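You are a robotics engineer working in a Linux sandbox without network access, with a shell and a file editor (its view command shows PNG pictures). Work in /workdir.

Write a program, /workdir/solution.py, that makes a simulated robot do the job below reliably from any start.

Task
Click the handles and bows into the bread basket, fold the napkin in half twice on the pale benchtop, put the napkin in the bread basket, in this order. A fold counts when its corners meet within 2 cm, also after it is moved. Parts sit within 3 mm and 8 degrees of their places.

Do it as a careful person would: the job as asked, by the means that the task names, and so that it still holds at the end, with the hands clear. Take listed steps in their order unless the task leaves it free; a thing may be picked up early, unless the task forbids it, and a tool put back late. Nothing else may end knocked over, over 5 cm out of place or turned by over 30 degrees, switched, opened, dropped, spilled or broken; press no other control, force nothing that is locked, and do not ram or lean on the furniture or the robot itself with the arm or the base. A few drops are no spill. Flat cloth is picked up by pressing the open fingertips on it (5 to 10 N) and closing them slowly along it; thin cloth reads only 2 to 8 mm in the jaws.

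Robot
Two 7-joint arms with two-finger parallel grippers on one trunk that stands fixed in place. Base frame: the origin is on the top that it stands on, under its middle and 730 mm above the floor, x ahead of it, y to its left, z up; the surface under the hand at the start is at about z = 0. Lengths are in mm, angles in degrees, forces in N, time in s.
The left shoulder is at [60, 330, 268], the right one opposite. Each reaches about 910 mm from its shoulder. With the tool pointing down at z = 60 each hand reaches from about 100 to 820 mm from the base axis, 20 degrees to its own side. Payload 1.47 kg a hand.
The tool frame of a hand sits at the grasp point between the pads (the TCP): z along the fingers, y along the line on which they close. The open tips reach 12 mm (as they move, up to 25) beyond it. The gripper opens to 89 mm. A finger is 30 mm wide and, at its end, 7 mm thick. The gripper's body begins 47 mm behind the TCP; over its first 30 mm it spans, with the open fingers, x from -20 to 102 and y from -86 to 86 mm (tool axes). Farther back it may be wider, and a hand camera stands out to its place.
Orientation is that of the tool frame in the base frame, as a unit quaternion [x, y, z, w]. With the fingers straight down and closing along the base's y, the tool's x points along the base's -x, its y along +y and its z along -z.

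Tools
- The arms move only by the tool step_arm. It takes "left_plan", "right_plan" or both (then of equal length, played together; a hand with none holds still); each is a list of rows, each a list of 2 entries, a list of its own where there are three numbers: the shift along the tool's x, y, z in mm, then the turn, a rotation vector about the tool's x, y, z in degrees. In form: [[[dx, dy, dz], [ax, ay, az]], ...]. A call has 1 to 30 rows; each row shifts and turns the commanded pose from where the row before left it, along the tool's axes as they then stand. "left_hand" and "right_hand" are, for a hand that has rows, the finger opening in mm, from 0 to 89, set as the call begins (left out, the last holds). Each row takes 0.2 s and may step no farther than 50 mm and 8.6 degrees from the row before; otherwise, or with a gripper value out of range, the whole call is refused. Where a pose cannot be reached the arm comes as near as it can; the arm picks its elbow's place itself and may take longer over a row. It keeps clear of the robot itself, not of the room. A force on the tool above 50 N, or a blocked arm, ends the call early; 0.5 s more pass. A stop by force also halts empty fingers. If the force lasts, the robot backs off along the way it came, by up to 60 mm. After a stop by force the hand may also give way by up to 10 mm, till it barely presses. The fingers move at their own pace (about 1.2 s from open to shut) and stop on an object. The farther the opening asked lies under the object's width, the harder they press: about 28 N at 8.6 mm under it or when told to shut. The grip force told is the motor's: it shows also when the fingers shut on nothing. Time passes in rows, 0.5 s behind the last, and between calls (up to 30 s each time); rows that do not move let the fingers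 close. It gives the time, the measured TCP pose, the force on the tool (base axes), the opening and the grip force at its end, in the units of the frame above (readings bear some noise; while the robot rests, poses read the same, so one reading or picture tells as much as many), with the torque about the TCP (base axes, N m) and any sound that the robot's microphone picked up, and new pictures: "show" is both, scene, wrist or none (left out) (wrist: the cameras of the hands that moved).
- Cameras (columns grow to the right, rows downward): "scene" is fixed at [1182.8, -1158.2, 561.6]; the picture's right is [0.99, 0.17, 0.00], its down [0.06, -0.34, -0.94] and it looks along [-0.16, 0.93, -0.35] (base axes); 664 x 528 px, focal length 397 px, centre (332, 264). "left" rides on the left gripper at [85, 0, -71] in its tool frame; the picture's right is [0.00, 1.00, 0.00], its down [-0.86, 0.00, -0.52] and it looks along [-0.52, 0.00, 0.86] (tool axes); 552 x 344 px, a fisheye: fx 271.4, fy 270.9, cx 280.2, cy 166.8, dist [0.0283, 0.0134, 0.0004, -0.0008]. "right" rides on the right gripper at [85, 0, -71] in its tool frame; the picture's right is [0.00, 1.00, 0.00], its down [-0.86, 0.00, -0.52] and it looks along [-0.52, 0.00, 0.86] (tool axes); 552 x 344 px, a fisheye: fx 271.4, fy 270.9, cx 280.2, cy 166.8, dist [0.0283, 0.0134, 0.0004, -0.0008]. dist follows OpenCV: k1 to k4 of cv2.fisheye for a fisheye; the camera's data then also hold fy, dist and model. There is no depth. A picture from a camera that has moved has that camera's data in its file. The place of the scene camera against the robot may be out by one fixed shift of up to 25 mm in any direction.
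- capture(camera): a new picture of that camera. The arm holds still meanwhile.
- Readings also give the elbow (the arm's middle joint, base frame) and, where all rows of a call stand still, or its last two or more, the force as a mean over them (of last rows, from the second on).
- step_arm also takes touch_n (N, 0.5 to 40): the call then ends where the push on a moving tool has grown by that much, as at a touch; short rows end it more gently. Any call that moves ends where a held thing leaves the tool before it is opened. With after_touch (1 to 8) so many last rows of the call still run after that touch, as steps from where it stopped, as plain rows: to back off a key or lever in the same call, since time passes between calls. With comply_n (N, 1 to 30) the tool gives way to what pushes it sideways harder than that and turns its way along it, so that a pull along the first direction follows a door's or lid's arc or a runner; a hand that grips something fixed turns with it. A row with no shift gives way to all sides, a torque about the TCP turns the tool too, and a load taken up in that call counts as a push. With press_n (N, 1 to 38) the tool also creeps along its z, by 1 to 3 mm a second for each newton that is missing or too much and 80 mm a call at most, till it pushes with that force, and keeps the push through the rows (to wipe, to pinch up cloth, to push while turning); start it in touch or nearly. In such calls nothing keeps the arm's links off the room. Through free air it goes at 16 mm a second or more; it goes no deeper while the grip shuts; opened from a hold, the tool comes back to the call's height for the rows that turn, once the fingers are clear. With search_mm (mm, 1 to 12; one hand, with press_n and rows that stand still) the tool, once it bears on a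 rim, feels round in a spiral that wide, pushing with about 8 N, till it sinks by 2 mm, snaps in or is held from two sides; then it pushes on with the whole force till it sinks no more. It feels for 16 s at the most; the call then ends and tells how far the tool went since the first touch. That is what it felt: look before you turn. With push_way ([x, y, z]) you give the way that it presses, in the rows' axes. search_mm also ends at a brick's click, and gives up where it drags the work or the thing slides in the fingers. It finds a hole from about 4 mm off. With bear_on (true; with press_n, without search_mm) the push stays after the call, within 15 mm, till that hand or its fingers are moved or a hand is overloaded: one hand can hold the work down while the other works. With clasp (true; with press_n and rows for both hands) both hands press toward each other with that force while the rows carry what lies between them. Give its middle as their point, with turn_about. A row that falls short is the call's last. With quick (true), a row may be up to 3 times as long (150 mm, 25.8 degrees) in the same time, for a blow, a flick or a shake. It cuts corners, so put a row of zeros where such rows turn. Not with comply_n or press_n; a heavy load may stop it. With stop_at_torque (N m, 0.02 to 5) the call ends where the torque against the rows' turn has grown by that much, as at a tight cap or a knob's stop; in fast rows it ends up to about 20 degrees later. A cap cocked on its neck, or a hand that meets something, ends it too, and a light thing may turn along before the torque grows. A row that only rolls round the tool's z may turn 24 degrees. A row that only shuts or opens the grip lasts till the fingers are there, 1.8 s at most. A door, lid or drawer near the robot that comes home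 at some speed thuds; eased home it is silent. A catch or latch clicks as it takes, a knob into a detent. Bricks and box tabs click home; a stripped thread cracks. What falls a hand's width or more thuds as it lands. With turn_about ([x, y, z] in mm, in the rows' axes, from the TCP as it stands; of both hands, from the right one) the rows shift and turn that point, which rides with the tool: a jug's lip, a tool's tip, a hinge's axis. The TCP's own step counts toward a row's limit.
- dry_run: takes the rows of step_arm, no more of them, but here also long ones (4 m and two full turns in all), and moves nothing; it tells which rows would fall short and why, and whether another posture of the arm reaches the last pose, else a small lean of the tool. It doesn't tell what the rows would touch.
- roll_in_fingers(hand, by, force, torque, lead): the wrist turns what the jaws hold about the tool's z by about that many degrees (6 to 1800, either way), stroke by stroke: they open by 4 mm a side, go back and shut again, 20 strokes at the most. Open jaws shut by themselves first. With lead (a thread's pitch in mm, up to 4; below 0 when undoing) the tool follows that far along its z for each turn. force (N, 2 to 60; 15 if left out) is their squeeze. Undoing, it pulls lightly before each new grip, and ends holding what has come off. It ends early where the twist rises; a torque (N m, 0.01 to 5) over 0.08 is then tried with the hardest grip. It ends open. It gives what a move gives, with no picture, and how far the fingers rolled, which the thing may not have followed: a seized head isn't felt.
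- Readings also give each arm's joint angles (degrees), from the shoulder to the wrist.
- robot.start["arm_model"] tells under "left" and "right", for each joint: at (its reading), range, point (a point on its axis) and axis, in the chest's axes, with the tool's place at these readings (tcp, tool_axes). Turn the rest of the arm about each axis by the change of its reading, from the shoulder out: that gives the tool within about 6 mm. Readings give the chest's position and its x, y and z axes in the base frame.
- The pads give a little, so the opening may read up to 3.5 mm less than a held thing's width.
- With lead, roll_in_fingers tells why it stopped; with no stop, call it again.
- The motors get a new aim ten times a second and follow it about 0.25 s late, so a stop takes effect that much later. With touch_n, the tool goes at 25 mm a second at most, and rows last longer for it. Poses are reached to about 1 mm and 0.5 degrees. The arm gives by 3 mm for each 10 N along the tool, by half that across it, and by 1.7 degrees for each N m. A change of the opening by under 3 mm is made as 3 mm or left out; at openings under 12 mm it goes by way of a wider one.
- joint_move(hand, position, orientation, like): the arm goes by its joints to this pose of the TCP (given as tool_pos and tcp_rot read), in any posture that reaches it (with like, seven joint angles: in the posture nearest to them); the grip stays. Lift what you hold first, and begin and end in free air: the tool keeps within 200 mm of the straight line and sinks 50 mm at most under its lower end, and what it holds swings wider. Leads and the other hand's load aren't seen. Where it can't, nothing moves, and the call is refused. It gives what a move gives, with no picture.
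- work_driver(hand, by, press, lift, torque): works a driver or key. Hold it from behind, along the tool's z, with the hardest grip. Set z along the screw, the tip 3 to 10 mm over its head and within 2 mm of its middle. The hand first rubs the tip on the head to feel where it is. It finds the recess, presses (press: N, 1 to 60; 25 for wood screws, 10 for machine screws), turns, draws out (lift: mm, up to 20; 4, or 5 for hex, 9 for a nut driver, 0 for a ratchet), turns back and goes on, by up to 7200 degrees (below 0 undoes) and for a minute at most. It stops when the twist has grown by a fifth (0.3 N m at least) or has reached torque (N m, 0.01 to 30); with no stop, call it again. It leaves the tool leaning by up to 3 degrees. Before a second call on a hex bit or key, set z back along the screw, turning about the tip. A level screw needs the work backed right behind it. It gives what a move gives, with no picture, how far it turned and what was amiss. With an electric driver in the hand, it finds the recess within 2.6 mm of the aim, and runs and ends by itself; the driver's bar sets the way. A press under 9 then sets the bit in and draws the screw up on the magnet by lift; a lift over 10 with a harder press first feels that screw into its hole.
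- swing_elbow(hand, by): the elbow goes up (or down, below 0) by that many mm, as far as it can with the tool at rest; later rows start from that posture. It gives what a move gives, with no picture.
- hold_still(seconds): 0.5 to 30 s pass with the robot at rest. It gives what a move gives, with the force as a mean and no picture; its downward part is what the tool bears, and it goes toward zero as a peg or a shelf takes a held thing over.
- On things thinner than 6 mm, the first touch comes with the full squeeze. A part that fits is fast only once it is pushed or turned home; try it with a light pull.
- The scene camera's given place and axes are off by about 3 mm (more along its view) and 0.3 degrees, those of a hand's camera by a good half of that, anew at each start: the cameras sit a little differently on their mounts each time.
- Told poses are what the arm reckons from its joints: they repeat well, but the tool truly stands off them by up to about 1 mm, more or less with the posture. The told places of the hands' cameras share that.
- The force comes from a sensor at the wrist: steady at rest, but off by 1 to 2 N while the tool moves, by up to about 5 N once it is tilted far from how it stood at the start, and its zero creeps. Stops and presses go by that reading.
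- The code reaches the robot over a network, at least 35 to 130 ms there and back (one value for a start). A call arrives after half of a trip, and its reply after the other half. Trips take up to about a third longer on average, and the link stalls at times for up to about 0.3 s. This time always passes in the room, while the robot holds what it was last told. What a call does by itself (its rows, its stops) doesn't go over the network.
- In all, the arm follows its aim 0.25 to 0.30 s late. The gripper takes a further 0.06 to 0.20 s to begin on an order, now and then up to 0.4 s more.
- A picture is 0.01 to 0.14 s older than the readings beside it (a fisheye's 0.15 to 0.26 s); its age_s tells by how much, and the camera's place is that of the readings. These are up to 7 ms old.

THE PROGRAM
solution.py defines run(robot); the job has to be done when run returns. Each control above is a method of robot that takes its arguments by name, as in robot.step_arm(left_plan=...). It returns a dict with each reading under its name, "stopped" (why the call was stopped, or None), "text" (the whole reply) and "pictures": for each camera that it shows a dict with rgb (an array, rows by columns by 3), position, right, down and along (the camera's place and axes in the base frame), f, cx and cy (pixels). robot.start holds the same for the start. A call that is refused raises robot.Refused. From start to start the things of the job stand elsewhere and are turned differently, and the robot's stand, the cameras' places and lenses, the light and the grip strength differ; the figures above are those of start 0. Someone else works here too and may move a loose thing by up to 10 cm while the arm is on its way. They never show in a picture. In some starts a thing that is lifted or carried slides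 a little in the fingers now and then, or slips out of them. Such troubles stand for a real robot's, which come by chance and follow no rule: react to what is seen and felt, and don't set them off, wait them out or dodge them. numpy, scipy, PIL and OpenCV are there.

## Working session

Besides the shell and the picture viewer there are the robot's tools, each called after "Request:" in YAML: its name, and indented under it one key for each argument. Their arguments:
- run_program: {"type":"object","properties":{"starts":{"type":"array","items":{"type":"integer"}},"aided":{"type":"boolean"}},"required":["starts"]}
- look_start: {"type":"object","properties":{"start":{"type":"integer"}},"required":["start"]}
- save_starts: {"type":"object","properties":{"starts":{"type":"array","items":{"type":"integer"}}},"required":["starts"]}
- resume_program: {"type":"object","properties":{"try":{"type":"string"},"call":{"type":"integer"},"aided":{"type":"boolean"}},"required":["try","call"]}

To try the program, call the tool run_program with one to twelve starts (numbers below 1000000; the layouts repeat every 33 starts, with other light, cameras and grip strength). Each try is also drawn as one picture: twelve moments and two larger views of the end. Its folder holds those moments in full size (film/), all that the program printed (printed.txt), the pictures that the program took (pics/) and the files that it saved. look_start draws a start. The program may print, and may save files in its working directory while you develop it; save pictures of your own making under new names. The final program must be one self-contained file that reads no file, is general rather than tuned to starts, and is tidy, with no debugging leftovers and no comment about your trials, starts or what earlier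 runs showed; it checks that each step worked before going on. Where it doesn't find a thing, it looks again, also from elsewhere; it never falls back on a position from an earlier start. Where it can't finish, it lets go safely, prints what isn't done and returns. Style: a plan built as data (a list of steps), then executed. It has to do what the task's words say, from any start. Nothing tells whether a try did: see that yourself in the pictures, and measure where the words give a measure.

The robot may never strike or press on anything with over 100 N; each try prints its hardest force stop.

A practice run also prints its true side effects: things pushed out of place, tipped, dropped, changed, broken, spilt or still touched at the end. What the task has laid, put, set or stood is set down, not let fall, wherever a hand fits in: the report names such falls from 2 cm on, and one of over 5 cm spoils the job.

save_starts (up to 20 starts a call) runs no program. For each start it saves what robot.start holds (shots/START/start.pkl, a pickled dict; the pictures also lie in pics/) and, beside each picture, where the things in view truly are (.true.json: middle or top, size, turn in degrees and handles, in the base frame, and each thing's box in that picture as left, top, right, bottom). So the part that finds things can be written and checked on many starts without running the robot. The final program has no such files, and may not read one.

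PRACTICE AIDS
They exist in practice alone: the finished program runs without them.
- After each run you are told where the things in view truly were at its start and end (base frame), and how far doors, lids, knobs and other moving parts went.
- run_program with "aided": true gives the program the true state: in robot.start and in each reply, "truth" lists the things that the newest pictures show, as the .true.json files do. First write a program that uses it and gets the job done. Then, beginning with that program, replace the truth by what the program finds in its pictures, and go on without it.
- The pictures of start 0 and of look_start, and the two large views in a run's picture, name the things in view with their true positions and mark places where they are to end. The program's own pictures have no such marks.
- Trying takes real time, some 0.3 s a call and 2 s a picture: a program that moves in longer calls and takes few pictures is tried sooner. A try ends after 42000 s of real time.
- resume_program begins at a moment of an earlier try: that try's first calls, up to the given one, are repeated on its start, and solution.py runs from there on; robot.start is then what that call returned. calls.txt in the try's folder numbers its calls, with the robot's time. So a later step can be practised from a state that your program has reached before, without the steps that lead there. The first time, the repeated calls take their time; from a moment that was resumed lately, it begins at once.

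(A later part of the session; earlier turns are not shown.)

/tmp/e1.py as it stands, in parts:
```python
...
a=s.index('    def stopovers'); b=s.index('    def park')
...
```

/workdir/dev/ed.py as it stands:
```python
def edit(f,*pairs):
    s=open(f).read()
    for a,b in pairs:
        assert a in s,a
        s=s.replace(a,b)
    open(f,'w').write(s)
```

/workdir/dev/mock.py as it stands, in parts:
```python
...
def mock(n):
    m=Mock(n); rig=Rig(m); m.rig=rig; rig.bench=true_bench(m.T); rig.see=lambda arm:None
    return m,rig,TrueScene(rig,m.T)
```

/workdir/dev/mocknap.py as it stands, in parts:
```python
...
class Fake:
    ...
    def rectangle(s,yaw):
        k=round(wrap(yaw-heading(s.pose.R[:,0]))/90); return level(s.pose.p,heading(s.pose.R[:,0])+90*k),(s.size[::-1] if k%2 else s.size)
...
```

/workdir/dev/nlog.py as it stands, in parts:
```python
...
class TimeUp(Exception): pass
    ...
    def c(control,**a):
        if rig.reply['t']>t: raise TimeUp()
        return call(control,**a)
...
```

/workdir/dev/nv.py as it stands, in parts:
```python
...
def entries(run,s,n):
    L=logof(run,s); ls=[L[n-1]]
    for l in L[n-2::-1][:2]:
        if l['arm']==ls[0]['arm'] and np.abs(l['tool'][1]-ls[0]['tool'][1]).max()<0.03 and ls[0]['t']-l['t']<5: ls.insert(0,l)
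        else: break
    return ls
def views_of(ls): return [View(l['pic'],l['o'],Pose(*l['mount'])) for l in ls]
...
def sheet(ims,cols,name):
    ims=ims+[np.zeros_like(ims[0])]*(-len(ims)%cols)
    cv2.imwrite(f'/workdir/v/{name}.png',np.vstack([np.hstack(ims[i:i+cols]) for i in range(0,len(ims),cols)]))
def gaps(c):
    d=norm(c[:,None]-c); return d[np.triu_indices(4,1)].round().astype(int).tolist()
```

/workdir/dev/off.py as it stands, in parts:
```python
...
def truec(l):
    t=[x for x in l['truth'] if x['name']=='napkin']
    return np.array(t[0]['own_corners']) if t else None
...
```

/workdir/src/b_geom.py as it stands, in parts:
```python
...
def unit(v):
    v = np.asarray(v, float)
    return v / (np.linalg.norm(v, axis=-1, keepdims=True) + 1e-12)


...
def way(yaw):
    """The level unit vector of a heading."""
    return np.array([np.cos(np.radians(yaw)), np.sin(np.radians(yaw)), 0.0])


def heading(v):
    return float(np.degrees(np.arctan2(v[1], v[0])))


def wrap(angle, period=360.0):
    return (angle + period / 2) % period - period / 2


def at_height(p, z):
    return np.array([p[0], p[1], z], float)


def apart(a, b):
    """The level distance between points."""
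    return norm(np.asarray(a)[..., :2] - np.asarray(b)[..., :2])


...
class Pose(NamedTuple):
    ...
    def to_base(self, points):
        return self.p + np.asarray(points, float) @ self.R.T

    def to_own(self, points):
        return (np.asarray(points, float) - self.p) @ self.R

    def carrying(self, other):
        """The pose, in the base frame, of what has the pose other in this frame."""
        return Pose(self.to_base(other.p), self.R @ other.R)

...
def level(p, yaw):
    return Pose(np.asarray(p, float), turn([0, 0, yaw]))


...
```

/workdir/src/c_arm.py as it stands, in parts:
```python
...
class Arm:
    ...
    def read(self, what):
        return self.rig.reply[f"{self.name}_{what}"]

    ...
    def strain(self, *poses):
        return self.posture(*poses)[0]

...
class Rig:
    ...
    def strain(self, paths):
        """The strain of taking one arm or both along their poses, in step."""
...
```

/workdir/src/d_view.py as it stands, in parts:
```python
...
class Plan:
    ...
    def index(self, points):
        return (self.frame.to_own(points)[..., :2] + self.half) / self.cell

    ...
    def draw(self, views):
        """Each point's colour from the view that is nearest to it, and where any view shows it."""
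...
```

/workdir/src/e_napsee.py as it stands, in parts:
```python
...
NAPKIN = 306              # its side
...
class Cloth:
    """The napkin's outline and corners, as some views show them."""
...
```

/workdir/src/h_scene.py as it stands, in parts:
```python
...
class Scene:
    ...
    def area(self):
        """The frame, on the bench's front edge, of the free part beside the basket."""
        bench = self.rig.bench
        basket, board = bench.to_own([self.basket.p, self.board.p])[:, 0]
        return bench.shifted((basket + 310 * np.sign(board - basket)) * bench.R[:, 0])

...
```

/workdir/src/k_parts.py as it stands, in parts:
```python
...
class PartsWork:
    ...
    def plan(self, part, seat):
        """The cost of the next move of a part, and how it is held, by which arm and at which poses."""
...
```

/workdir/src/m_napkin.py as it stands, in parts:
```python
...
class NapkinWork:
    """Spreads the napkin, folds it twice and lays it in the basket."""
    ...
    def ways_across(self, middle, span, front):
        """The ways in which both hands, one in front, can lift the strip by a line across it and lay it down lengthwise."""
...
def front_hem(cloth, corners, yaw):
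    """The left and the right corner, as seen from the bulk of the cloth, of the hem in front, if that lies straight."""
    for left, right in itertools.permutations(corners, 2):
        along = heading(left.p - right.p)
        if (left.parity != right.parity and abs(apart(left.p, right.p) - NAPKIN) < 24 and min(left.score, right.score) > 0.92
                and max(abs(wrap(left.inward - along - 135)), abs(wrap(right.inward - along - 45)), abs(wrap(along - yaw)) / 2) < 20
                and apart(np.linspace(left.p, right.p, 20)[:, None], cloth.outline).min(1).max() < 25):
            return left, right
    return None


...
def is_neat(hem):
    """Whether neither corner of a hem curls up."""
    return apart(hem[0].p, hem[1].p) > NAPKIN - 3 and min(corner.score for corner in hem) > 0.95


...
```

```bash
cd /workdir && cat src/c_arm.py
```

```text
# ---------------------------------------------------------------- arms

STILL = [[0, 0, 0], [0, 0, 0]]
WIDE = 89                 # the full opening
EMPTY = 0.6               # jaws that read less hold nothing
WRIST = 247               # from the TCP back to the wrist's last bend
TRAVEL_Z = 190            # height of the TCP above which nothing on the bench is in the way
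LOW_TRAVEL_Z = 150        # the same where the arm can't get that high
BENCH_DEPTH = 800
WALL_GAP = 90             # what joints keep from the wall behind the bench
CLUTTER = 560, 360        # the depth from which, and the height up to which, they keep off what stands along that wall
SIGHT = 18                # how far the middle of a hand's clear view leans from the fingers' way
PARK_YAW = {"left": -15, "right": 200}      # from the bench's length
DETOURS = [(0, 0), (25, 0), (-25, 0), (0, -20), (50, 0), (-50, 0)]      # of the first two joints, where the straight way isn't free
POST = np.array([[0, 0, 30, 55], [0, 0, 100, 55]] + [[-0.27 * z, 0, 100 + z, 45] for z in range(75, 500, 75)])
HAND = np.array([[0, 0, -110, 42], [0, 45, -65, 25], [0, -45, -65, 25], [78, 0, -80, 38], [0, 0, 0, 25]])


def between(*poses):
    """The poses with others put in between, so that no step is long."""
    steps = [poses[0]]
    for a, b in zip(poses, poses[1:]):
        spin = turn_of(a.R.T @ b.R)
        count = int(max(norm(b.p - a.p) / 130, norm(spin) / 50)) + 1
        steps += [Pose(a.p + (b.p - a.p) * i / count, a.R @ turn(spin * i / count)) for i in range(1, count)] + [b]
    return steps


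def gap(balls, others):
    """The least room between two sets of balls, given as rows of x, y, z and radius."""
    return (norm(balls[:, None, :3] - others[:, :3]) - balls[:, None, 3] - others[:, 3]).min()


def cylinder(radius, *heights):
    return np.array([radius * way(angle) + z * UP for angle in range(0, 360, 30) for z in heights])


def in_a_row(*shifts):
    return [(shift, 0) for shift in shifts]


def tip_depth(opening):
    """How far the fingertips reach beyond the TCP."""
    return float(np.interp(opening, [0, 15, 30, 45, 55, 70, 89], [24.6, 25.4, 25, 23.7, 22.1, 18.9, 12.6]))


@functools.cache
def hand_points(opening):
    """Points on the hand's outside in the tool frame, from the fingertips back to the wrist."""
    half, tip = opening / 2, tip_depth(opening)
    edge = [(15, half, tip), (15, half + 7.5, tip), (15, half + 7.5, tip - 8), (15, half + 8, tip - 16), (15, half + 9, tip - 26),
            (15, half + 12, tip - 37), (15, half + 19, tip - 46), (15, half + 28, tip - 58),
            (20, 56 + opening / 3, -47), (20, 25, -47), (20, 56 + opening / 3, -80)]
    fingers = [(x * a, y * b, z) for x, y, z in edge for a in (-1, -0.5, 0, 0.5, 1) for b in (-1, 1)]
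    camera = [(x, y, z) for x in (45, 60, 75, 90, 102) for y in (-22, 0, 22) for z in (-47, -90)]
    return np.vstack([fingers, camera, cylinder(42, -100, -125, -150, -175, -200)])


class Box(NamedTuple):
    pose: Pose
    half: tuple

    def distance(self, points):
        beyond = np.abs(self.pose.to_own(points)) - self.half
        return norm(np.maximum(beyond, 0)) + np.minimum(beyond.max(-1), 0)


def room(pose, opening, boxes):
    """How far the hand keeps from some boxes."""
    points = pose.to_base(hand_points(opening))
    return min((box.distance(points).min() for box in boxes if apart(box.pose.p, pose.p) < 400), default=np.inf)


class Arm:
    """The readings and the kinematics of one arm."""

    def __init__(self, rig, name, model, chest):
        self.rig, self.name, self.side = rig, name, 1 if name == "left" else -1
        self.parked = self.stays = False      # stays: it holds something where it is while the other arm works
        self.hang = 0                         # how far what it holds reaches below the fingertips
        self.mount = level([0, 0, 0], 0)      # where its camera truly sits, in the camera's told frame
        self.rest, self.limits = np.radians(model["at"]), np.radians(model["range"])
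        self.points, self.axes = chest.to_base(model["point"]), unit(model["axis"]) @ chest.R.T
        self.tool = chest.carrying(Pose(model["tcp"], Rotation.from_matrix(np.transpose(model["tool_axes"])).as_matrix()))
        self.base, self.sense = at_height(self.points[0], 0), np.sign(self.axes[0, 2])

    def read(self, what):
        return self.rig.reply[f"{self.name}_{what}"]

    @property
    def pose(self):
        return Pose(np.array(self.read("tool_pos")), Rotation.from_quat(self.read("tcp_rot")).as_matrix())

    @property
    def opening(self):
        return self.read("opening")

    @property
    def joints(self):
        return np.radians(self.read("joint angles"))

    @property
    def force(self):
        return np.array(self.rig.reply.get(f"{self.name}_mean force") or self.read("ft_force"))

    def chain(self, q):
        """The tool's pose and the joints' points and axes at these joint angles (radians)."""
        R, t, points, axes = np.eye(3), np.zeros(3), np.empty((7, 3)), np.empty((7, 3))
        for i, vector in enumerate(self.axes * (q - self.rest)[:, None]):
            points[i], axes[i] = R @ self.points[i] + t, R @ self.axes[i]
            R = R @ cv2.Rodrigues(vector)[0]
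            t = points[i] - R @ self.points[i]
        return Pose(t, R).carrying(self.tool), points, axes

    def balls(self, q):
        """Balls that stand for the arm, from its foot to its hand."""
        tool, points, _ = self.chain(q)
        shoulder, elbow, wrist = points[1], points[3], points[4]
        centres = [self.base + 40 * UP, self.base + 150 * UP, shoulder, (shoulder + elbow) / 2, elbow,
                   (2 * elbow + wrist) / 3, (elbow + 2 * wrist) / 3, wrist, points[6], *tool.to_base(HAND[:, :3])]
        return np.c_[centres, [78, 78, 100, 125, 110, 55, 55, 55, 55, *HAND[:, 3]]]

    def solve(self, pose, q):
        """The joint angles that lead from q to a pose; None where it is out of reach that way."""
        low, high = self.limits[:, 0] + 0.1, self.limits[:, 1] - 0.1
        low[3] = 0.72
        for _ in range(20):
            tool, points, axes = self.chain(q)
            error = np.r_[pose.p - tool.p, 200 * cv2.Rodrigues(pose.R @ tool.R.T)[0].ravel()]
            if np.abs(error).max() < 1:
                return q
            ease = np.array([1, 1, 0.3, 1, 1, 1, 1])
            for _ in range(2):
                J = np.vstack([np.cross(axes, tool.p - points).T, 200 * axes.T]) * ease
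                step = ease * (J.T @ np.linalg.solve(J @ J.T + 100 * np.eye(6), error))
                ease = ease * ~((q <= low) & (step < 0) | (q >= high) & (step > 0))
            q = np.clip(q + step / max(1, np.abs(step).max() / 0.6), low, high)
        return None

    def seeds(self, pose):
        """Rough postures for a pose, elbow up: the wrist as usual and, close by, turned over."""
        wrist = pose.p - WRIST * pose.R[:, 2] - self.base
        roll = heading(wrist) - heading(pose.R[:, 1]) - 90
        yield np.radians([self.sense * heading(wrist), 5, 0, 105, 0, 65, self.sense * wrap(roll)])
        for side in (1, -1) if norm(wrist[:2]) < 300 else ():
            yield np.radians([self.sense * heading(wrist), -20, 0, 150, 160 * side, -50,
                              self.sense * wrap(roll + 180) + 15 * side])

    def posture(self, *poses):
        """The strain of going through these poses in the easiest posture, and the joint angles at each."""
        best = np.inf, None
        for q in self.seeds(poses[0]):
            path, stops, least = [], [], 50
            for pose in between(*poses):
                q = self.solve(pose, q)
                least = min(least, -np.inf if q is None else self.rig.leeway(self, q))
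                if least < 0:
                    break
                path.append(q)
                stops += [q] * any(pose is given for given in poses)
            else:
                _, lift, swivel, elbow, twist, wrist, roll = np.degrees(path).T
                strain = ((np.minimum(0, lift + 45) / 15) ** 2 + (swivel / 50) ** 2 + ((elbow - 100) / 52) ** 4 + (twist / 100) ** 2
                          + (np.maximum(0, 35 - abs(wrist)) / 15) ** 2 + (roll / 135) ** 4).max() + ((50 - least) / 13) ** 2
                strain += self.rig.flip_cost * (wrist[0] < 0)
                if strain < best[0]:
                    best = strain, stops
        return best

    def strain(self, *poses):
        return self.posture(*poses)[0]

    def above(self, *poses):
        """The pose in free air from which the hand comes down to these poses."""
        overs = [poses[0].lifted_to(max(poses[0].p[2], z)) for z in (TRAVEL_Z + self.hang, TRAVEL_Z, LOW_TRAVEL_Z)]
        return next((over for over in overs if np.isfinite(self.strain(over, *poses))), overs[-1])

    def easiest(self, p, yaw):
        """The pose at a place with the tips leant outward or inward as far as eases the arm."""
        across = np.cross(unit(at_height(p, 0) - self.base), UP)
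        poses = {lean: Pose(p, turn(lean * across) @ pointing(yaw)) for lean in (0, 14, 28, 42, -14, -28)}
        return poses[min(poses, key=lambda lean: self.strain(poses[lean]) + (lean / 25) ** 2)]


class Rig:
    """Moves the two arms and keeps the newest readings."""

    def __init__(self, robot):
        self.robot, self.reply, self.bench = robot, robot.start, None
        self.boxes, self.snapped = [], False      # what stands on the bench; whether a click has been heard
        self.looks, self.vain_looks = [], []      # the targets and headings of this try's looks, and of those of failed tries
        self.flip_cost = 0                        # of turning a wrist over, which takes room from the other hand
        self.losses = []                          # the places under the hands when things left them, the latest first
        chest = Pose(np.array(robot.start["chest position"]), np.transpose(robot.start["chest axes"]))
        self.arms = [Arm(self, name, robot.start["arm_model"][name], chest) for name in ("left", "right")]

    def other(self, arm):
        return self.arms[1 - self.arms.index(arm)]

    def call(self, control, **args):
        try:
            self.reply = getattr(self.robot, control)(**args)
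        except self.robot.Refused as refusal:
            raise Setback(f"{control} was refused: {refusal}") from None
        self.snapped |= "heard: snap" in self.reply["text"]
        if "left the tool" in str(self.reply["stopped"]):
            self.losses[:0] = [at_height(arm.pose.p, 0) for arm in self.arms if not arm.parked]
        return self.reply

    def clearance(self, arm, q):
        """How far a posture keeps from the other arm as that stands."""
        other = self.other(arm)
        return gap(arm.balls(q)[2:], other.balls(other.joints)[2:])

    def leeway(self, arm, q):
        """How far a posture keeps from the other arm's foot; below zero also where it would touch anything else."""
        balls = arm.balls(q)
        _, depth, z = self.bench.to_own(balls[4:, :3]).T
        if depth.max() > BENCH_DEPTH - WALL_GAP or ((depth > CLUTTER[0]) & (z < CLUTTER[1])).any():
            return -1
        low = balls[4:9][balls[4:9, 2] - balls[4:9, 3] < 110]
        if len(low) and min([(low[:, 2] - low[:, 3]).min()] + [(box.distance(low[:, :3]) - low[:, 3]).min() for box in self.boxes]) < 15:
            return -1
        other = self.other(arm)
        if other.stays and self.clearance(arm, q) < 10:
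            return -1
        if gap(balls[4:], POST) < 0 or gap(balls[7:], balls[:3]) < -10:
            return -1
        return gap(balls[4:], balls[:3] + np.r_[other.base - arm.base, 0])

    def strain(self, paths):
        """The strain of taking one arm or both along their poses, in step."""
        total, shapes = 0, []
        for arm, poses in paths.items():
            strain, stops = arm.posture(*poses)
            if stops is None:
                return np.inf
            total += strain
            shapes.append([arm.balls(q) for q in stops])
        least = min(map(gap, *shapes)) if len(shapes) == 2 else np.inf
        return total + (max(0, 25 - least) / 15) ** 2 if least > -5 else np.inf

    def rows(self, paths, stride, swing):
        """The rows that take each arm along its poses, all arms in step."""
        plans = {arm: [] for arm in paths}
        now = {arm: arm.pose for arm in paths}
        for goals in zip(*paths.values()):
            legs = {arm: (goal.p - now[arm].p, turn_of(now[arm].R.T @ goal.R)) for arm, goal in zip(paths, goals)}
            count = max(int(max(norm(shift) / stride, norm(spin) / swing)) + 1 for shift, spin in legs.values())
            for (arm, (shift, spin)), goal in zip(legs.items(), goals):
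                for i in range(count):
                    own = shift @ now[arm].R @ turn(spin * i / count)
                    plans[arm].append([(own / count).tolist(), (spin / count).tolist()])
                now[arm] = goal
        return plans

    def play(self, plans, opening=None, **options):
        """Runs rows; tells why they were stopped, if they were."""
        for first in range(0, max(map(len, plans.values())), 30):
            args = {f"{arm.name}_plan": rows[first:first + 30] for arm, rows in plans.items()}
            if opening is not None:
                args.update({f"{arm.name}_hand": float(opening) for arm in plans})
            for arm in plans:
                arm.parked = False
            if self.call("step_arm", **args, **options)["stopped"]:
                break
        return self.reply["stopped"]

    def glide_all(self, paths, stride=35, swing=8, **options):
        plans = self.rows(paths, stride, swing)
        return self.play({arm: rows + [STILL] for arm, rows in plans.items()}, **options)

    def glide(self, arm, *poses, **options):
        return self.glide_all({arm: poses}, **options)

    def reach(self, arm, *poses, **options):
        """Glides through free air and makes sure that the tool arrives."""
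        stopped = self.glide(arm, *poses, **options)
        if not stopped and norm(arm.pose.p - poses[-1].p) > 1.2:
            stopped = self.glide(arm, poses[-1])
        if stopped or norm(arm.pose.p - poses[-1].p) > 5:
            raise Setback(f"the {arm.name} hand did not get to its place: {stopped or 'out of reach'}")

    def wait(self, arm, rows=1, **options):
        return self.play({arm: [STILL] * rows}, **options)

    def can_glide(self, paths):
        plans = self.rows(paths, 4000, 360)
        text = self.robot.dry_run(**{f"{arm.name}_plan": rows for arm, rows in plans.items()})["text"]
        return "fall short" not in text

    def rise(self, arm):
        """Takes the hand straight up, clear of all that stands on the bench."""
        if arm.pose.p[2] < LOW_TRAVEL_Z - 5:
            self.glide(arm, arm.above(arm.pose))

    def swing_to(self, arm, pose, *onward):
        """Goes by the joints to a pose in free air, in a posture that suits the onward poses too."""
        stops = arm.posture(pose, *onward)[1]
        if stops is None or self.clearance(arm, stops[0]) < min(-10, self.clearance(arm, arm.joints)):
            raise Setback(f"the {arm.name} hand can't reach {pose.p.round()}")
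        self.rise(arm)
        arm.parked = False
        if arm.opening > EMPTY and arm.read("gripper_force") > 5:
            self.swing_in(arm, stops[0])
        for _ in range(6):
            if self.swing(arm, pose, stops[0]) or not any(self.swing(arm, arm.chain(q)[0], q) for q in self.stopovers(arm, stops[0])):
                break
        if norm(arm.pose.p - pose.p) > 10:
            raise Setback(f"the {arm.name} arm finds no way to {pose.p.round()}")

    def swing(self, arm, pose, q):
        """One move by the joints; tells whether the way was free and the robot took it on."""
        if min(self.clearance(arm, step) for step in np.linspace(arm.joints, q, 12)[1:]) < min(-10, self.clearance(arm, arm.joints)):
            return False
        try:
            self.call("joint_move", hand=arm.name, position=pose.p.tolist(),
                      orientation=Rotation.from_matrix(pose.R).as_quat().tolist(), like=np.degrees(q).tolist())
        except Setback:
            return False
        if self.reply["stopped"]:
            raise Setback(f"the {arm.name} arm was held up: {self.reply['stopped']}")
        return True

    def swing_in(self, arm, goal):
        """Goes part of the way to a goal inside the arc that leads there, so that nothing is carried along the bench's edge."""
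        q = min(np.linspace(arm.joints, goal, 9)[2:-2], key=lambda q: self.bench.to_own(arm.chain(q)[0].p)[1])
        tool = arm.chain(q)[0]
        for short in np.array([220, 180, 140]) - self.bench.to_own(tool.p)[1]:
            pose = tool.shifted(short * self.bench.R[:, 1])
            stop = arm.solve(pose, q) if short > 40 and apart(tool.p, arm.pose.p) > 60 else None
            if stop is not None and self.leeway(arm, stop) > 20 and self.swing(arm, pose, stop):
                return

    def stopovers(self, arm, goal):
        """Yields postures, safe to go to, on the way to a goal; first those from which the rest of the way is free too."""
        start = arm.joints
        least = min(0, self.clearance(arm, start), self.clearance(arm, goal) - 1)

        def free(a, b):
            return np.abs(b - a).max() > 0.2 and all(self.leeway(arm, q) > 0 and arm.chain(q)[0].p[2] > LOW_TRAVEL_Z - 10
                                                     and self.clearance(arm, q) > least for q in np.linspace(a, b, 9)[1:])

        partway = [start + share * (goal - start) * np.isin(range(7), joints)
                   for joints, share in itertools.product(([5], [4, 6], [0, 1, 2, 3], range(7)), (1, 0.5))]
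        aside = [q + np.radians(np.pad(detour, (0, 5))) for detour in DETOURS for q in partway]
        yield from (q for q in aside if free(start, q) and free(q, goal))
        yield from (q for q in partway if free(start, q))

    def park(self, arm):
        """Swings the arm out along the bench, away from the work."""
        if not arm.parked and not arm.stays:
            yaw = heading(self.bench.R[:, 0]) + PARK_YAW[arm.name]
            pose = Pose(arm.base + 590 * way(yaw) + 280 * UP, pointing(yaw + 180))
            try:
                self.swing_to(arm, pose)
            except Setback:
                self.draw_apart()
                self.swing_to(arm, pose)
            arm.parked = True

    def draw_apart(self):
        """Glides each free hand a little way up and off the other arm."""
        for arm in self.arms:
            poses = [arm.pose.shifted(130 * way(yaw) + 50 * UP) for yaw in range(0, 360, 45)]
            ends = [(pose, arm.solve(pose, arm.joints)) for pose in poses if not arm.stays and not arm.parked]
            for _, pose in cheapest((-self.clearance(arm, q), pose) for pose, q in ends if q is not None and self.leeway(arm, q) > 0)[:1]:
                self.rise(arm)
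                self.glide(arm, pose.lifted_to(max(pose.p[2], arm.pose.p[2])))

    def travel(self, arm, *poses):
        """Brings the hand over the first of some poses, at a height where it touches nothing."""
        self.park(self.other(arm))
        self.swing_to(arm, arm.above(*poses), *poses)

    def try_travel(self, arm, *poses, onward=()):
        """Travels, if the arm can and then also gets through the poses; tells whether it did."""
        try:
            self.park(self.other(arm))
            stays, self.other(arm).stays = self.other(arm).stays, False
            try:
                self.swing_to(arm, arm.above(*poses), *poses, *onward)
            finally:
                self.other(arm).stays = stays
        except Setback:
            return False
        return self.can_glide({arm: poses})

    def begin_try(self, again):
        """After a setback, things are looked at from other sides than before."""
        self.looks, self.vain_looks = [], (self.vain_looks + self.looks) * again

    def see(self, arm):
        return View(self.robot.capture(camera=arm.name)["pictures"][arm.name], arm.opening, arm.mount)

    def look(self, target, distance, shifts=((0, 0),), arms=None, yaws=range(0, 360, 30)):
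        """Views of a target from the easiest pose, with the camera shifted sideways and ahead by each of some amounts."""
        options = []
        for arm, yaw, slant in itertools.product(arms or self.arms, yaws, (0, 15, 30, 45)):
            R = pointing(yaw, slant - SIGHT)
            eye = target + distance * (np.cos(np.radians(slant)) * UP - np.sin(np.radians(slant)) * way(yaw))
            poses = [Pose(eye - R @ CAMERA.p + aside * R[:, 1] + ahead * way(yaw), R) for aside, ahead in shifts]
            if min(room(pose, 0, self.boxes) for pose in poses) < 20:
                continue
            moving = 0.3 * (arm.parked and not self.other(arm).parked) + norm(turn_of(arm.pose.R.T @ R)) / 600
            stale = sum(apart(p, target) < 40 and abs(wrap(yaw - tried)) < 50 for p, tried in self.vain_looks)
            options.append((arm.strain(*poses) + (slant / 22) ** 2 + moving + 3 * stale, arm, yaw, poses))
        for _, arm, yaw, poses in cheapest(options)[:6]:
            with contextlib.suppress(Setback):
                self.travel(arm, *poses)
                self.looks.append((target, yaw))
                views = []
                for pose in poses:
                    self.reach(arm, pose, opening=0)
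                    views.append(self.see(arm))
                return views
        raise Setback(f"no hand can look at {target.round()}")
```

```bash
cd /workdir && cat dev/nv.py dev/ed.py dev/g6.py dev/nlog.py mk.sh nl.sh /tmp/f2.py /tmp/s1.py
```

```text
exec(open('/workdir/dev/off.py').read())
import re,functools
@functools.cache
def logof(run,s): return pickle.load(open(f'/workdir/runs/{run}_start{s}/log.pkl','rb'))
def states(run,s):
    out=[]
    for l in open(f'/workdir/runs/{run}_start{s}/log.txt'):
        if l.startswith('AGAIN'): break
        m=re.match(r'\s*NAP t(\d+) n(\d+) .* area ([\d.]+)',l)
        if m: out.append((int(m[1]),int(m[2]),float(m[3])))
    return out
def entries(run,s,n):
    L=logof(run,s); ls=[L[n-1]]
    for l in L[n-2::-1][:2]:
        if l['arm']==ls[0]['arm'] and np.abs(l['tool'][1]-ls[0]['tool'][1]).max()<0.03 and ls[0]['t']-l['t']<5: ls.insert(0,l)
        else: break
    return ls
def views_of(ls): return [View(l['pic'],l['o'],Pose(*l['mount'])) for l in ls]
def picture(ls,size=(440,400),cell=1.4,at=(0,180),text='',marks=()):
    B=Pose(*ls[0]['bench']); P=Plan(B.carrying(level([*at,2],0)),size,cell)
    im=P.draw(views_of(ls))[0].astype(np.uint8)[...,::-1].copy(); c=truec(ls[-1])
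    if c is not None:
        for i,k in enumerate(P.index(c).astype(int)): cv2.circle(im,tuple(map(int,k)),5,[(0,0,255),(0,200,0),(255,0,255),(0,255,255)][i],1)
    for p in marks: cv2.drawMarker(im,tuple(map(int,P.index(p))),(0,0,0),cv2.MARKER_TILTED_CROSS,8,1)
    im=im[::-1].copy(); cv2.putText(im,text,(3,13),0,0.45,(0,0,255),1); return im
def sheet(ims,cols,name):
    ims=ims+[np.zeros_like(ims[0])]*(-len(ims)%cols)
    cv2.imwrite(f'/workdir/v/{name}.png',np.vstack([np.hstack(ims[i:i+cols]) for i in range(0,len(ims),cols)]))
def gaps(c):
    d=norm(c[:,None]-c); return d[np.triu_indices(4,1)].round().astype(int).tolist()
def edit(f,*pairs):
    s=open(f).read()
    for a,b in pairs:
        assert a in s,a
        s=s.replace(a,b)
    open(f,'w').write(s)
@logged
def run(robot):
    global N_
    rig=Rig(robot); sc=Scene(rig); W=PartsWork(sc); N=N_=NapkinWork(sc); napkin_log(N); plan=make_plan(sc,W,N); LIMIT[0]=900
    try: execute(rig,plan[:6]); report(sc)
    except TimeoutError: print('PARTS TIMEOUT'); W.let_go()
    print('NAPKIN'); TAG[0]='v'; LIMIT[0]=rig.reply['t']+NAPTIME
    print('LEFT',[s.goal for s in execute(rig,plan[6:])])
NAPTIME=700
def gaps(c):
    d=norm(c[:,None]-c); return d[np.triu_indices(4,1)].round().astype(int).tolist()
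def wrapm(obj,name,after=None,before=None):
    f=getattr(obj,name)
    def g(*a,**k):
        if before: before(*a,**k)
        r=f(*a,**k)
        if after: after(r,*a,**k)
        return r
    setattr(obj,name,g)
def ints(x): return str(np.round(x).astype(int).tolist()).replace(' ','')
def napkin_log(N):
    rig=N.rig; G=globals()
    def tru():
        try: c=tc(rig); return f"t{rig.reply['t']:.0f} n{len(LOG)} "+ints(rig.bench.to_own(c))+' d'+ints(gaps(c))
        except IndexError: return 'not in truth'
    wrapm(N,'look',lambda r,*a: print('  NAP',tru(),'area %.2f'%(N.cloth.area/NAPKIN**2),'rect',ints(N.cloth.rectangle(N.scene.yaw)[1])))
    ag=G['agreeing']
    def lag(*a):
        cs=ag(*a); print('   seen',[(which(rig,c.p),round(float(c.score),2)) for c in cs],(h:=front_hem(N.cloth,cs,N.scene.yaw)) and (round(apart(h[0].p,h[1].p)),bool(is_neat(h)),bool(flat_behind(N.cloth,h)))); return cs
    G['agreeing']=lag
    wrapm(N,'gather',lambda r,g,w,to=0: print('   pinch',w,[(a.name[0],which(rig,p.p),ints(rig.bench.to_own(p.p)[:2]),a.opening) for a,p in g.items()]))
    wrapm(N,'take_pair',lambda h,*k,**kw: print('   pair span %.0f'%h.span,list(h.facings.values()),[a.opening for a in rig.arms]))
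    wrapm(N,'hang',lambda *k: print('   hung span %.0f'%apart(N.left.pose.p,N.right.pose.p),[a.opening for a in rig.arms],'t%.0f'%rig.reply['t']))
    for nm in('draw_out','draw_aside','dangle','hang_by_hem','hang_by_pair','hang_on','put_down'): wrapm(N,nm,lambda *k,nm=nm: print('   ==',nm))
    wrapm(N,'let_go',None,lambda arms,*k,**kw: print('   let go',[(a.name[0],a.opening,round(tilt(-a.pose.R[:,2]))) for a in arms]))
    def snap(tag,arm):
        rig.see(arm); print('   '+tag,tru())
    def lay(paths,pause):
        N.carry({arm: path[:pause] for arm, path in paths.items()}, stride=15)
        rig.play({arm: [STILL] * 3 for arm in paths}); snap('hanging',list(paths)[0])
        N.carry({arm: path[pause:] for arm, path in paths.items()}, stride=15); snap('landed',list(paths)[0])
        N.let_go(list(paths))
    N.lay=lay
class TimeUp(Exception): pass
def limit(rig,t):
    call=rig.call
    def c(control,**a):
        if rig.reply['t']>t: raise TimeUp()
        return call(control,**a)
    rig.call=c
def lead(N):
    def both(grips):
        rig=N.rig; A,B=sorted(grips,key=lambda a:rig.bench.to_own(grips[a].p)[1])
        N.gather(grips,40,to=14)
        rig.play({B:[STILL]*4},press_n=7); rig.wait(B,1,opening=0,press_n=7); rig.glide(B,grips[B].lifted_to(44),stride=8)
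        N.gather({A:grips[A]},44); print('   lead',B.opening)
    N.pinch_both_layers=both
def lenient(step):
    def check():
        try: step.check()
        except Setback as e:
            print('  check:',e)
            if 'measures' in str(e) and step.goal.endswith('half') and max(N_.cloth.rectangle(N_.scene.yaw)[1]-[340,195])>0: raise
    return step._replace(check=check)
#!/bin/bash
cd /workdir; cat src/[a-y]_*.py "$@" > solution.py; python3 -m py_compile solution.py
python3 dev/undef.py
#!/bin/bash
r=$1; shift
for s in "$@"; do echo "=== $s"; sed -n '/^NAPKIN/,$p' runs/${r}_start$s/log.txt | grep -v "let go\|^done\|^NAPKIN" | sed "s/^ *//; s/, /,/g; s/'//g" | cut -c1-170; done
import sys,time
exec(open('/workdir/dev/mock.py').read())
for n in map(int,sys.argv[1:]):
    m,rig,scene=mock(n); B=rig.bench; N=NapkinWork(scene); rig.flip_cost=6; print('layout',n,[B.to_own(a.base)[:2].round() for a in rig.arms])
    for u,v in((-14,92),(14,104)):
        for front in rig.arms:
            t=time.process_time(); w=N.ways_across(B.carrying(level([u,v,0],0)),136,front)
            def g(p): return min(map(gap,*[[a.balls(q) for q in a.posture(*p[a])[1]] for a in rig.arms]))
            print('  ',u,v,front.name[0],[f"{B.to_own(l.p)[0]-u:.0f}/{wrap(heading(l.R[:,0])-scene.yaw):.0f} s{rig.strain(p):.0f} g{g(p):.0f} l{max(tilt(-x.R[:,2]) for y in p.values() for x in y):.0f}" for p,l in w[:3]],len(w),'%.0fs'%(time.process_time()-t))
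exec(open('/workdir/dev/nv.py').read())
import sys
run=sys.argv[1]
for s in sys.argv[2:]:
    ims=[]
    for t,n,a in states(run,s):
        try: ims.append(picture(entries(run,s,n),text=f'{s} t{t} {a}'))
        except Exception as e: print(e)
    sheet(ims[:16],4,f'st{run}_{s}')
```

```bash
cd /workdir && python3 - <<'E'
exec(open('dev/ed.py').read())
edit('src/m_napkin.py',("if (left.parity != right.parity and abs(apart(left.p, right.p) - NAPKIN) < 24","if (abs(apart(left.p, right.p) - NAPKIN) < 24"),
("    return apart(hem[0].p, hem[1].p) > NAPKIN - 3 and min(corner.score for corner in hem) > 0.95","    left, right = hem\n    return left.parity != right.parity and apart(left.p, right.p) > NAPKIN - 3 and min(left.score, right.score) > 0.95"))
E
cat > /tmp/f3.py <<'E'
import sys,time
exec(open('/workdir/dev/mock.py').read())
for n in map(int,sys.argv[1:]):
    m,rig,scene=mock(n); B=rig.bench; N=NapkinWork(scene); rig.flip_cost=6; print('layout',n,[B.to_own(a.base)[:2].round() for a in rig.arms], 'area',B.to_own(scene.area.p).round(), wrap(scene.yaw-heading(B.R[:,0])))
    for u,v in((-30,92),(-14,92),(0,92),(14,92),(30,92),(-14,104),(0,104),(14,104),(0,115)):
        out=[]
        for front in rig.arms:
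            w=N.ways_across(B.carrying(level([u,v,0],0)),136,front)
            out.append(front.name[0]+' '+' '.join(f"{B.to_own(l.p)[0]-u:.0f}/{wrap(heading(l.R[:,0])-scene.yaw):.0f}:s{rig.strain(p):.0f}" for p,l in w[:2]))
        print('  ',u,v,out)
E
time python3 /tmp/f3.py 14; grep -n "area" src/h_scene.py; cat dev/mock.py | head -70
```

```text
layout 14 [array([550., 410.]), array([-110.,  410.])] area [0. 0. 0.] 0.0
   -30 92 ['l ', 'r 45/-180:s4 -45/0:s6']
   -14 92 ['l ', 'r 45/-180:s3 -0/-180:s5']
   0 92 ['l -0/0:s6 -45/0:s7', 'r -0/-180:s4 45/-180:s3']
   14 92 ['l -0/0:s7 -45/0:s6', 'r -0/-180:s3 45/-180:s3']
   30 92 ['l -45/0:s6 -0/25:s6', 'r -0/-180:s3 45/-180:s3']
   -14 104 ['l ', 'r 45/-180:s4 -0/-180:s5']
   0 104 ['l -0/0:s8 -45/0:s7', 'r -0/-180:s4 45/-180:s3']
   14 104 ['l -45/0:s6 -0/0:s7', 'r -0/-180:s4 45/-180:s3']
   0 115 ['l -0/0:s8 -45/0:s7', 'r 45/-180:s4 -0/-180:s5']
74:    def area(self):
exec(open('/workdir/dev/off.py').read()); exec(open('/workdir/dev/dbg.py').read()); exec(open('/workdir/dev/ts.py').read())
import json,copy
class Mock:
    class Refused(Exception): pass
    def __init__(self,n):
        self.start=pickle.load(open(f'/workdir/shots/{n}/start.pkl','rb'))
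        self.T=[];
        for f in sorted(glob.glob(f'/workdir/shots/{n}/**/*.true.json',recursive=True)):
            for t in json.load(open(f))['things']:
                if not any(t['name']==o['name'] and t.get('centre',t.get('top'))==o.get('centre',o.get('top')) for o in self.T): self.T.append(t)
        self.s={k:v for k,v in self.start.items() if k!='pictures'}; self.rig=None; self.grip=2.0; self.calls=0
    def setq(self,arm,q):
        P=arm.chain(q)[0]; self.s[arm.name+'_joint angles']=np.degrees(q).tolist()
    def setp(self,arm,P):
        self.s[arm.name+'_tool_pos']=P.p.tolist(); self.s[arm.name+'_tcp_rot']=Rotation.from_matrix(P.R).as_quat().tolist()
    def out(self): self.s['stopped']=None; self.s['text']=''; self.calls+=1; return dict(self.s)
    def step_arm(self,**a):
        if a.get('touch_n') and 'left_plan' in a and 'right_plan' in a:
            n=max(0,int((283-apart(*[x.pose.p for x in self.rig.arms]))/10)); a={**a,'left_plan':a['left_plan'][:min(n,2)],'right_plan':a['right_plan'][:min(n,2)]}
        for arm in self.rig.arms:
            P=arm.pose; q=arm.joints
            for sh,sp in a.get(arm.name+'_plan',[]):
                P=Pose(P.to_base(sh),P.R@turn(sp)); q2=arm.solve(P,q)
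                if q2 is None: print('   MOCK unreachable',arm.name,self.rig.bench.to_own(P.p).round())
                else: q=q2
            self.setp(arm,P); self.setq(arm,q)
            if arm.name+'_hand' in a: self.s[arm.name+'_opening']=max(a[arm.name+'_hand'],self.grip)
        self.s['t']+=0.5+0.2*max(len(a.get(n+'_plan',[])) for n in('left','right'))
        return self.out()
    def joint_move(self,hand,position,orientation,like):
        arm=[a for a in self.rig.arms if a.name==hand][0]
        self.setp(arm,Pose(np.array(position),Rotation.from_quat(orientation).as_matrix())); self.setq(arm,np.radians(like)); self.s['t']+=2.5; return self.out()
    def dry_run(self,**a): return {'text':''}
    def hold_still(self,**a): return self.out()
def mock(n):
    m=Mock(n); rig=Rig(m); m.rig=rig; rig.bench=true_bench(m.T); rig.see=lambda arm:None
    return m,rig,TrueScene(rig,m.T)
real	0m24.875s
user	0m24.546s
sys	0m0.054s
```

```bash
cd /workdir && sed -n 60,110p src/h_scene.py; for s in 146 162; do ./nl.sh 118 $s | tail -22; done; ls runs | grep -c .; ls runs | grep "^118"
```

```text
class Scene:
    """Finds things and keeps where they were last seen."""

    def __init__(self, rig):
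        self.rig = rig
        self.board = self.basket = self.napkin_at = self.heap = None
        self.rack, self.racked = list(RACK), list(RACK)      # where on the board handles may stand, and where they do
        self.bows, self.filled = [], []                      # the loose bows, and the seats with a part

    @property
    def yaw(self):
        return heading(self.rig.bench.R[:, 0])

    @property
    def area(self):
        """The frame, on the bench's front edge, of the free part beside the basket."""
        bench = self.rig.bench
        basket, board = bench.to_own([self.basket.p, self.board.p])[:, 0]
        return bench.shifted((basket + 310 * np.sign(board - basket)) * bench.R[:, 0])

    def basket_gap(self, points):
        return np.abs(self.basket.to_own(points)[..., :2]).max(-1) - 125

    def mark(self, without=None):
        """Tells the rig what stands on the bench, but for the part at a pose."""
        groups = [(self.board, BOARD_BOXES), (self.basket, BASKET_BOXES)] + [(bow, [TWINE_BOW.box]) for bow in self.bows]
        groups += [(self.board.carrying(place), [HANDLE.box]) for place in self.racked]
        groups += [(self.basket.carrying(seat.place), [seat.kind.box]) for seat in self.filled]
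        self.rig.boxes = [Box(frame.carrying(box.pose), box.half) for frame, boxes in groups for box in boxes
                          if without is None or len(boxes) > 1 or norm(frame.p - without.p) > 10]
        self.rig.boxes += [self.heap] if self.heap else []

    def forget_heap(self):
        self.heap = None
        self.mark()

    def places(self, *first):
        """Where to look for a thing: at these places, then all over the bench."""
        return [at_height(p, 0) for p in first] + list(self.rig.bench.to_base(LOOKOUTS))

    def find_bench(self):
        """Finds the bench's front edge and its ends; if need be, the hands turn their cameras."""
        rig = self.rig
        views = [View(rig.robot.start["pictures"][arm.name], arm.opening) for arm in rig.arms]
        for lean in (-25, 50, 0):
            bench, score = locate(views, BENCH_EDGES, level([450, 0, 0], 90), (1900, 1300), np.arange(-60, 61, 2))
            if score > 0.1:
                rig.bench = bench
                return
            rig.glide_all({arm: [turned(arm.pose, [0, lean, 0])] for arm in rig.arms})
            views += [rig.see(arm) for arm in rig.arms]
NAP t1292 n138 [[113,273,27],[-141,284,11],[-143,34,4],[167,62,1]] d[255,351,219,250,380,311] area 0.82 rect [308,265]
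seen [(c2:2,0.98),(c3:2,0.97)] [313]
== put_down
NAP t1331 n147 [[109,272,29],[-140,279,3],[-143,34,4],[167,62,1]] d[250,348,219,245,376,311] area 0.84 rect [307,275]
seen [(c3:1,0.97),(c2:2,0.95),(c1:22,0.92)] [311]
pinch 32 [(l,c3:29,[148,84],2.3)]
pinch 32 [(r,c2:30,[-128,60],2.1)]
pair span 277 [0,0] [2.3,2.1]
hung span 284 [2.3,2.1] t1380
== hang_by_hem
NAP t1395 n150 [[142,26,1],[-161,35,1],[-156,300,9],[153,284,3]] d[303,405,258,265,401,310] area 0.97 rect [314,290]
seen [(c2:20,0.97),(c1:1,0.96)] []
pinch 32 [(l,c0:53,[104,62],1.7)]
pinch 32 [(r,c1:30,[-148,62],2.1)]
pair span 251 [90,0] [1.7,2.1]
hung span 253 [1.7,2.1] t1442
== hang_by_pair
NAP t1456 n153 [[126,237,46],[-119,290,1],[-94,68,2],[164,133,1]] d[255,282,120,223,324,267] area 0.79 rect [297,265]
seen [(c2:4,0.98),(c3:29,0.92)] []
== put_down
EXC TimeoutError(limit) [(run,2468),(execute,2183),(spread,1973),(g,2412),(look,1738),(look,533),(reach,402),(glide,398),(glide_all,395),(play,389),(_ref,2366),(_lim,2360
cpu 117
hung span 286 [2.1,2.3] t1020
== hang_by_hem
NAP t1039 n120 [[162,27,1],[158,294,17],[-150,298,12],[-150,35,1]] d[268,413,312,308,403,263] area 0.97 rect [316,290]
seen [(c3:2,0.98),(c0:5,0.96),(c1:20,0.95),(c2:17,0.94)] [308,315]
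pinch 32 [(l,c1:108,[144,187],2.1)]
pinch 32 [(r,c2:111,[-125,190],2.1)]
pair span 270 [0,-180] [2.1,2.1]
hanging t1082 n121 [[157,-24,-39],[150,-14,-35],[-159,-9,-32],[-150,-13,-32]] d[13,316,307,309,300,10]
landed t1086 n122 [[158,22,3],[154,27,1],[-158,22,1],[-155,22,2]] d[7,316,313,312,309,3]
NAP t1113 n128 [[158,22,3],[154,27,1],[-158,22,1],[-154,22,2]] d[7,316,312,312,308,4] area 0.54 rect [320,160]
pinch 40 [(l,c1:152,[3,30],14.0),(r,c1:207,[1,167],14.7)]
pinch 44 [(l,c1:152,[3,30],3.2),(r,c1:207,[1,167],2.8)]
hanging t1153 n129 [[166,23,18],[163,42,7],[157,43,6],[160,33,19]] d[22,25,12,6,15,17]
landed t1158 n130 [[78,22,1],[88,39,3],[80,37,1],[61,24,1]] d[20,15,17,8,31,23]
NAP t1172 n132 [[79,22,1],[88,39,3],[81,37,1],[61,24,1]] d[19,15,18,8,31,24] area 0.28 rect [169,162]
NAP t1196 n136 [[79,22,1],[88,39,3],[81,37,1],[61,24,1]] d[19,15,18,8,31,24] area 0.28 rect [170,162]
pinch 58 [(r,c3:136,[-56,95],7.6)]
hanging t1224 n137 [[246,54,16],[267,57,2],[271,59,1],[308,78,47]] d[25,30,73,5,64,62]
landed t1229 n138 [[241,167,6],[262,151,8],[263,149,6],[281,153,6]] d[26,28,42,3,19,18]
NAP t1245 n142 [[241,168,6],[262,151,8],[263,149,6],[281,153,6]] d[27,29,43,3,19,18] area 0.29 rect [169,168]
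LEFT []
cpu 95
281
118_start100
118_start105
118_start107
118_start110
118_start111
118_start121
118_start127
118_start131
118_start136
118_start146
118_start150
118_start162
```

```bash
cd /workdir && python3 - <<'E'
exec(open('dev/ed.py').read())
edit('src/h_scene.py',("basket + 310 * np.sign","basket + 304 * np.sign"))
E
cat > /tmp/cs.py <<'E'
exec(open('/workdir/dev/nv.py').read())
for run,s,n,L in[(116,149,33,1),(116,149,43,1),(116,104,62,1),(116,104,72,1),(118,146,121,2),(118,162,128,2),(118,162,132,1),(118,162,142,1),(116,106,36,1)]:
    ls=entries(run,s,n); B=Pose(*ls[0]['bench']); c=truec(ls[-1]); 
    yaw=heading(B.R[:,0])
    mid=np.mean([l['tool'][0] for l in ls],0)
    place=at_height(c.mean(0),0)
    cl=Cloth(views_of(ls),level(place,yaw))
    loose=heading(c.mean(0)-cl.middle)
    loose=yaw+(-90 if L==2 else 45+90*round(wrap(loose-yaw-45)/90))
    frame,size=cl.rectangle(yaw)
    corners = frame.to_base([(x * size[0] / 2, y * size[1] / 2, 0) for x in (-1, 1) for y in (-1, 1)])
    notch=[round(apart(p, cl.outline).min()) for p in corners if unit(p - frame.p) @ way(loose) > 0.3]
    print(run,s,n,len(ls),gaps(c),size.round(),(size/[NAPKIN/2*L,NAPKIN/2]).round(3),'notch',notch,'fill %.2f'%(cl.area/size.prod()))
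E
python3 /tmp/cs.py; cat dev/mocknap.py
```

```text
116 149 33 2 [3, 9, 2, 6, 5, 10] [162. 160.] [1.1 1. ] notch [4] fill 1.00
116 149 43 2 [6, 5, 3, 4, 7, 6] [162. 159.] [1.1 1. ] notch [5] fill 0.93
116 104 62 2 [5, 17, 10, 13, 9, 10] [162. 161.] [1.1 1. ] notch [9] fill 0.99
116 104 72 3 [6, 17, 17, 12, 12, 11] [162. 159.] [1.1 1. ] notch [6] fill 0.97
118 146 121 3 [8, 318, 315, 310, 307, 3] [320. 159.] [1. 1.] notch [13, 6] fill 0.99
118 162 128 3 [7, 316, 312, 312, 308, 4] [320. 160.] [1. 1.] notch [16, 5] fill 0.98
118 162 132 2 [19, 15, 18, 8, 31, 24] [169. 162.] [1.1 1.1] notch [13] fill 0.97
118 162 142 3 [27, 29, 43, 3, 19, 18] [170. 165.] [1.1 1.1] notch [19] fill 0.96
116 106 36 2 [37, 37, 30, 2, 14, 15] [173. 167.] [1.1 1.1] notch [22] fill 0.92
import sys,time
exec(open('/workdir/dev/mock.py').read())
class Fake:
    def __init__(s,pose,size): s.pose,s.size=pose,np.array(size,float)
    def rectangle(s,yaw):
        k=round(wrap(yaw-heading(s.pose.R[:,0]))/90); return level(s.pose.p,heading(s.pose.R[:,0])+90*k),(s.size[::-1] if k%2 else s.size)
    def halfway(s,p,yaw): q=s.pose.to_own(p); return s.pose.to_base([0,q[1],0])
    def centre_line_end(s,a,b): return a.p+22*unit(b.p-a.p)+153*s.pose.R[:,1]
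def stage(name,f,m):
    t=time.process_time(); t0=m.s['t']
    try: f(); r='ok'
    except Setback as e: r='SETBACK '+str(e)
    print(f'  {name:8s} {r} cpu {time.process_time()-t:.1f} sim {m.s["t"]-t0:.0f}',end='')
for n in map(int,sys.argv[1:]):
    m,rig,scene=mock(n); B=rig.bench; N=NapkinWork(scene); rig.flip_cost=6; print('layout',n)
    sq=B.carrying(level([0,160,0],0)); N.cloth=Fake(sq,(306,306))
    cs=[Corner(sq.to_base([x,-153,0]),0,0,1) for x in(153,-153)]
    N.hem=tuple(cs); 
    stage('fold1',N.fold_once,m); print()
    N.cloth=Fake(B.carrying(level([8,98,0],0)),(316,160))
    wa=N.ways_across; N.last=[]
    def lw(mid,span,front):
        r=wa(mid,span,front); N.last.append((front.name,[(int(B.to_own(l.p)[0]),round(wrap(heading(l.R[:,0])-scene.yaw))) for p,l in r[:4]])); return r
    N.ways_across=lw
    stage('fold2',N.fold_again,m); print(N.last)
    N.cloth=Fake(level(scene.napkin_at,N.nose),(160,160))
    N.look=lambda *a:None
    stage('basket',N.put_in_basket,m); print([a.name for a in rig.arms if not a.parked],B.to_own(N.cloth.pose.p).round())
```

```bash
cd /workdir && cat >> /tmp/cs.py <<'E'
    im=cl.plan.draw(views_of(ls))[0].astype(np.uint8)[...,::-1].copy()
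    for k in cl.plan.index(cl.outline).astype(int): im[k[1],k[0]]=(0,0,255)
    for k in cl.plan.index(corners).astype(int): cv2.circle(im,tuple(map(int,k)),2,(0,200,0),-1)
    for k in cl.plan.index(c).astype(int): cv2.circle(im,tuple(map(int,k)),2,(255,0,255),-1)
    k=cl.plan.index(cl.middle).astype(int); im=np.pad(im,((100,100),(100,100),(0,0)))[k[1]+100-70:k[1]+100+70,k[0]+100-125:k[0]+100+125][::-1]
    im=cv2.resize(im,None,fx=1.8,fy=1.8,interpolation=cv2.INTER_CUBIC); cv2.putText(im,f'{run} {s} {n}',(3,13),0,0.45,(0,0,255),1); IMS=globals().get('IMS',[])+[im]
sheet(IMS,3,'cs')
E
python3 /tmp/cs.py >/dev/null
```

```text
(no output)
```

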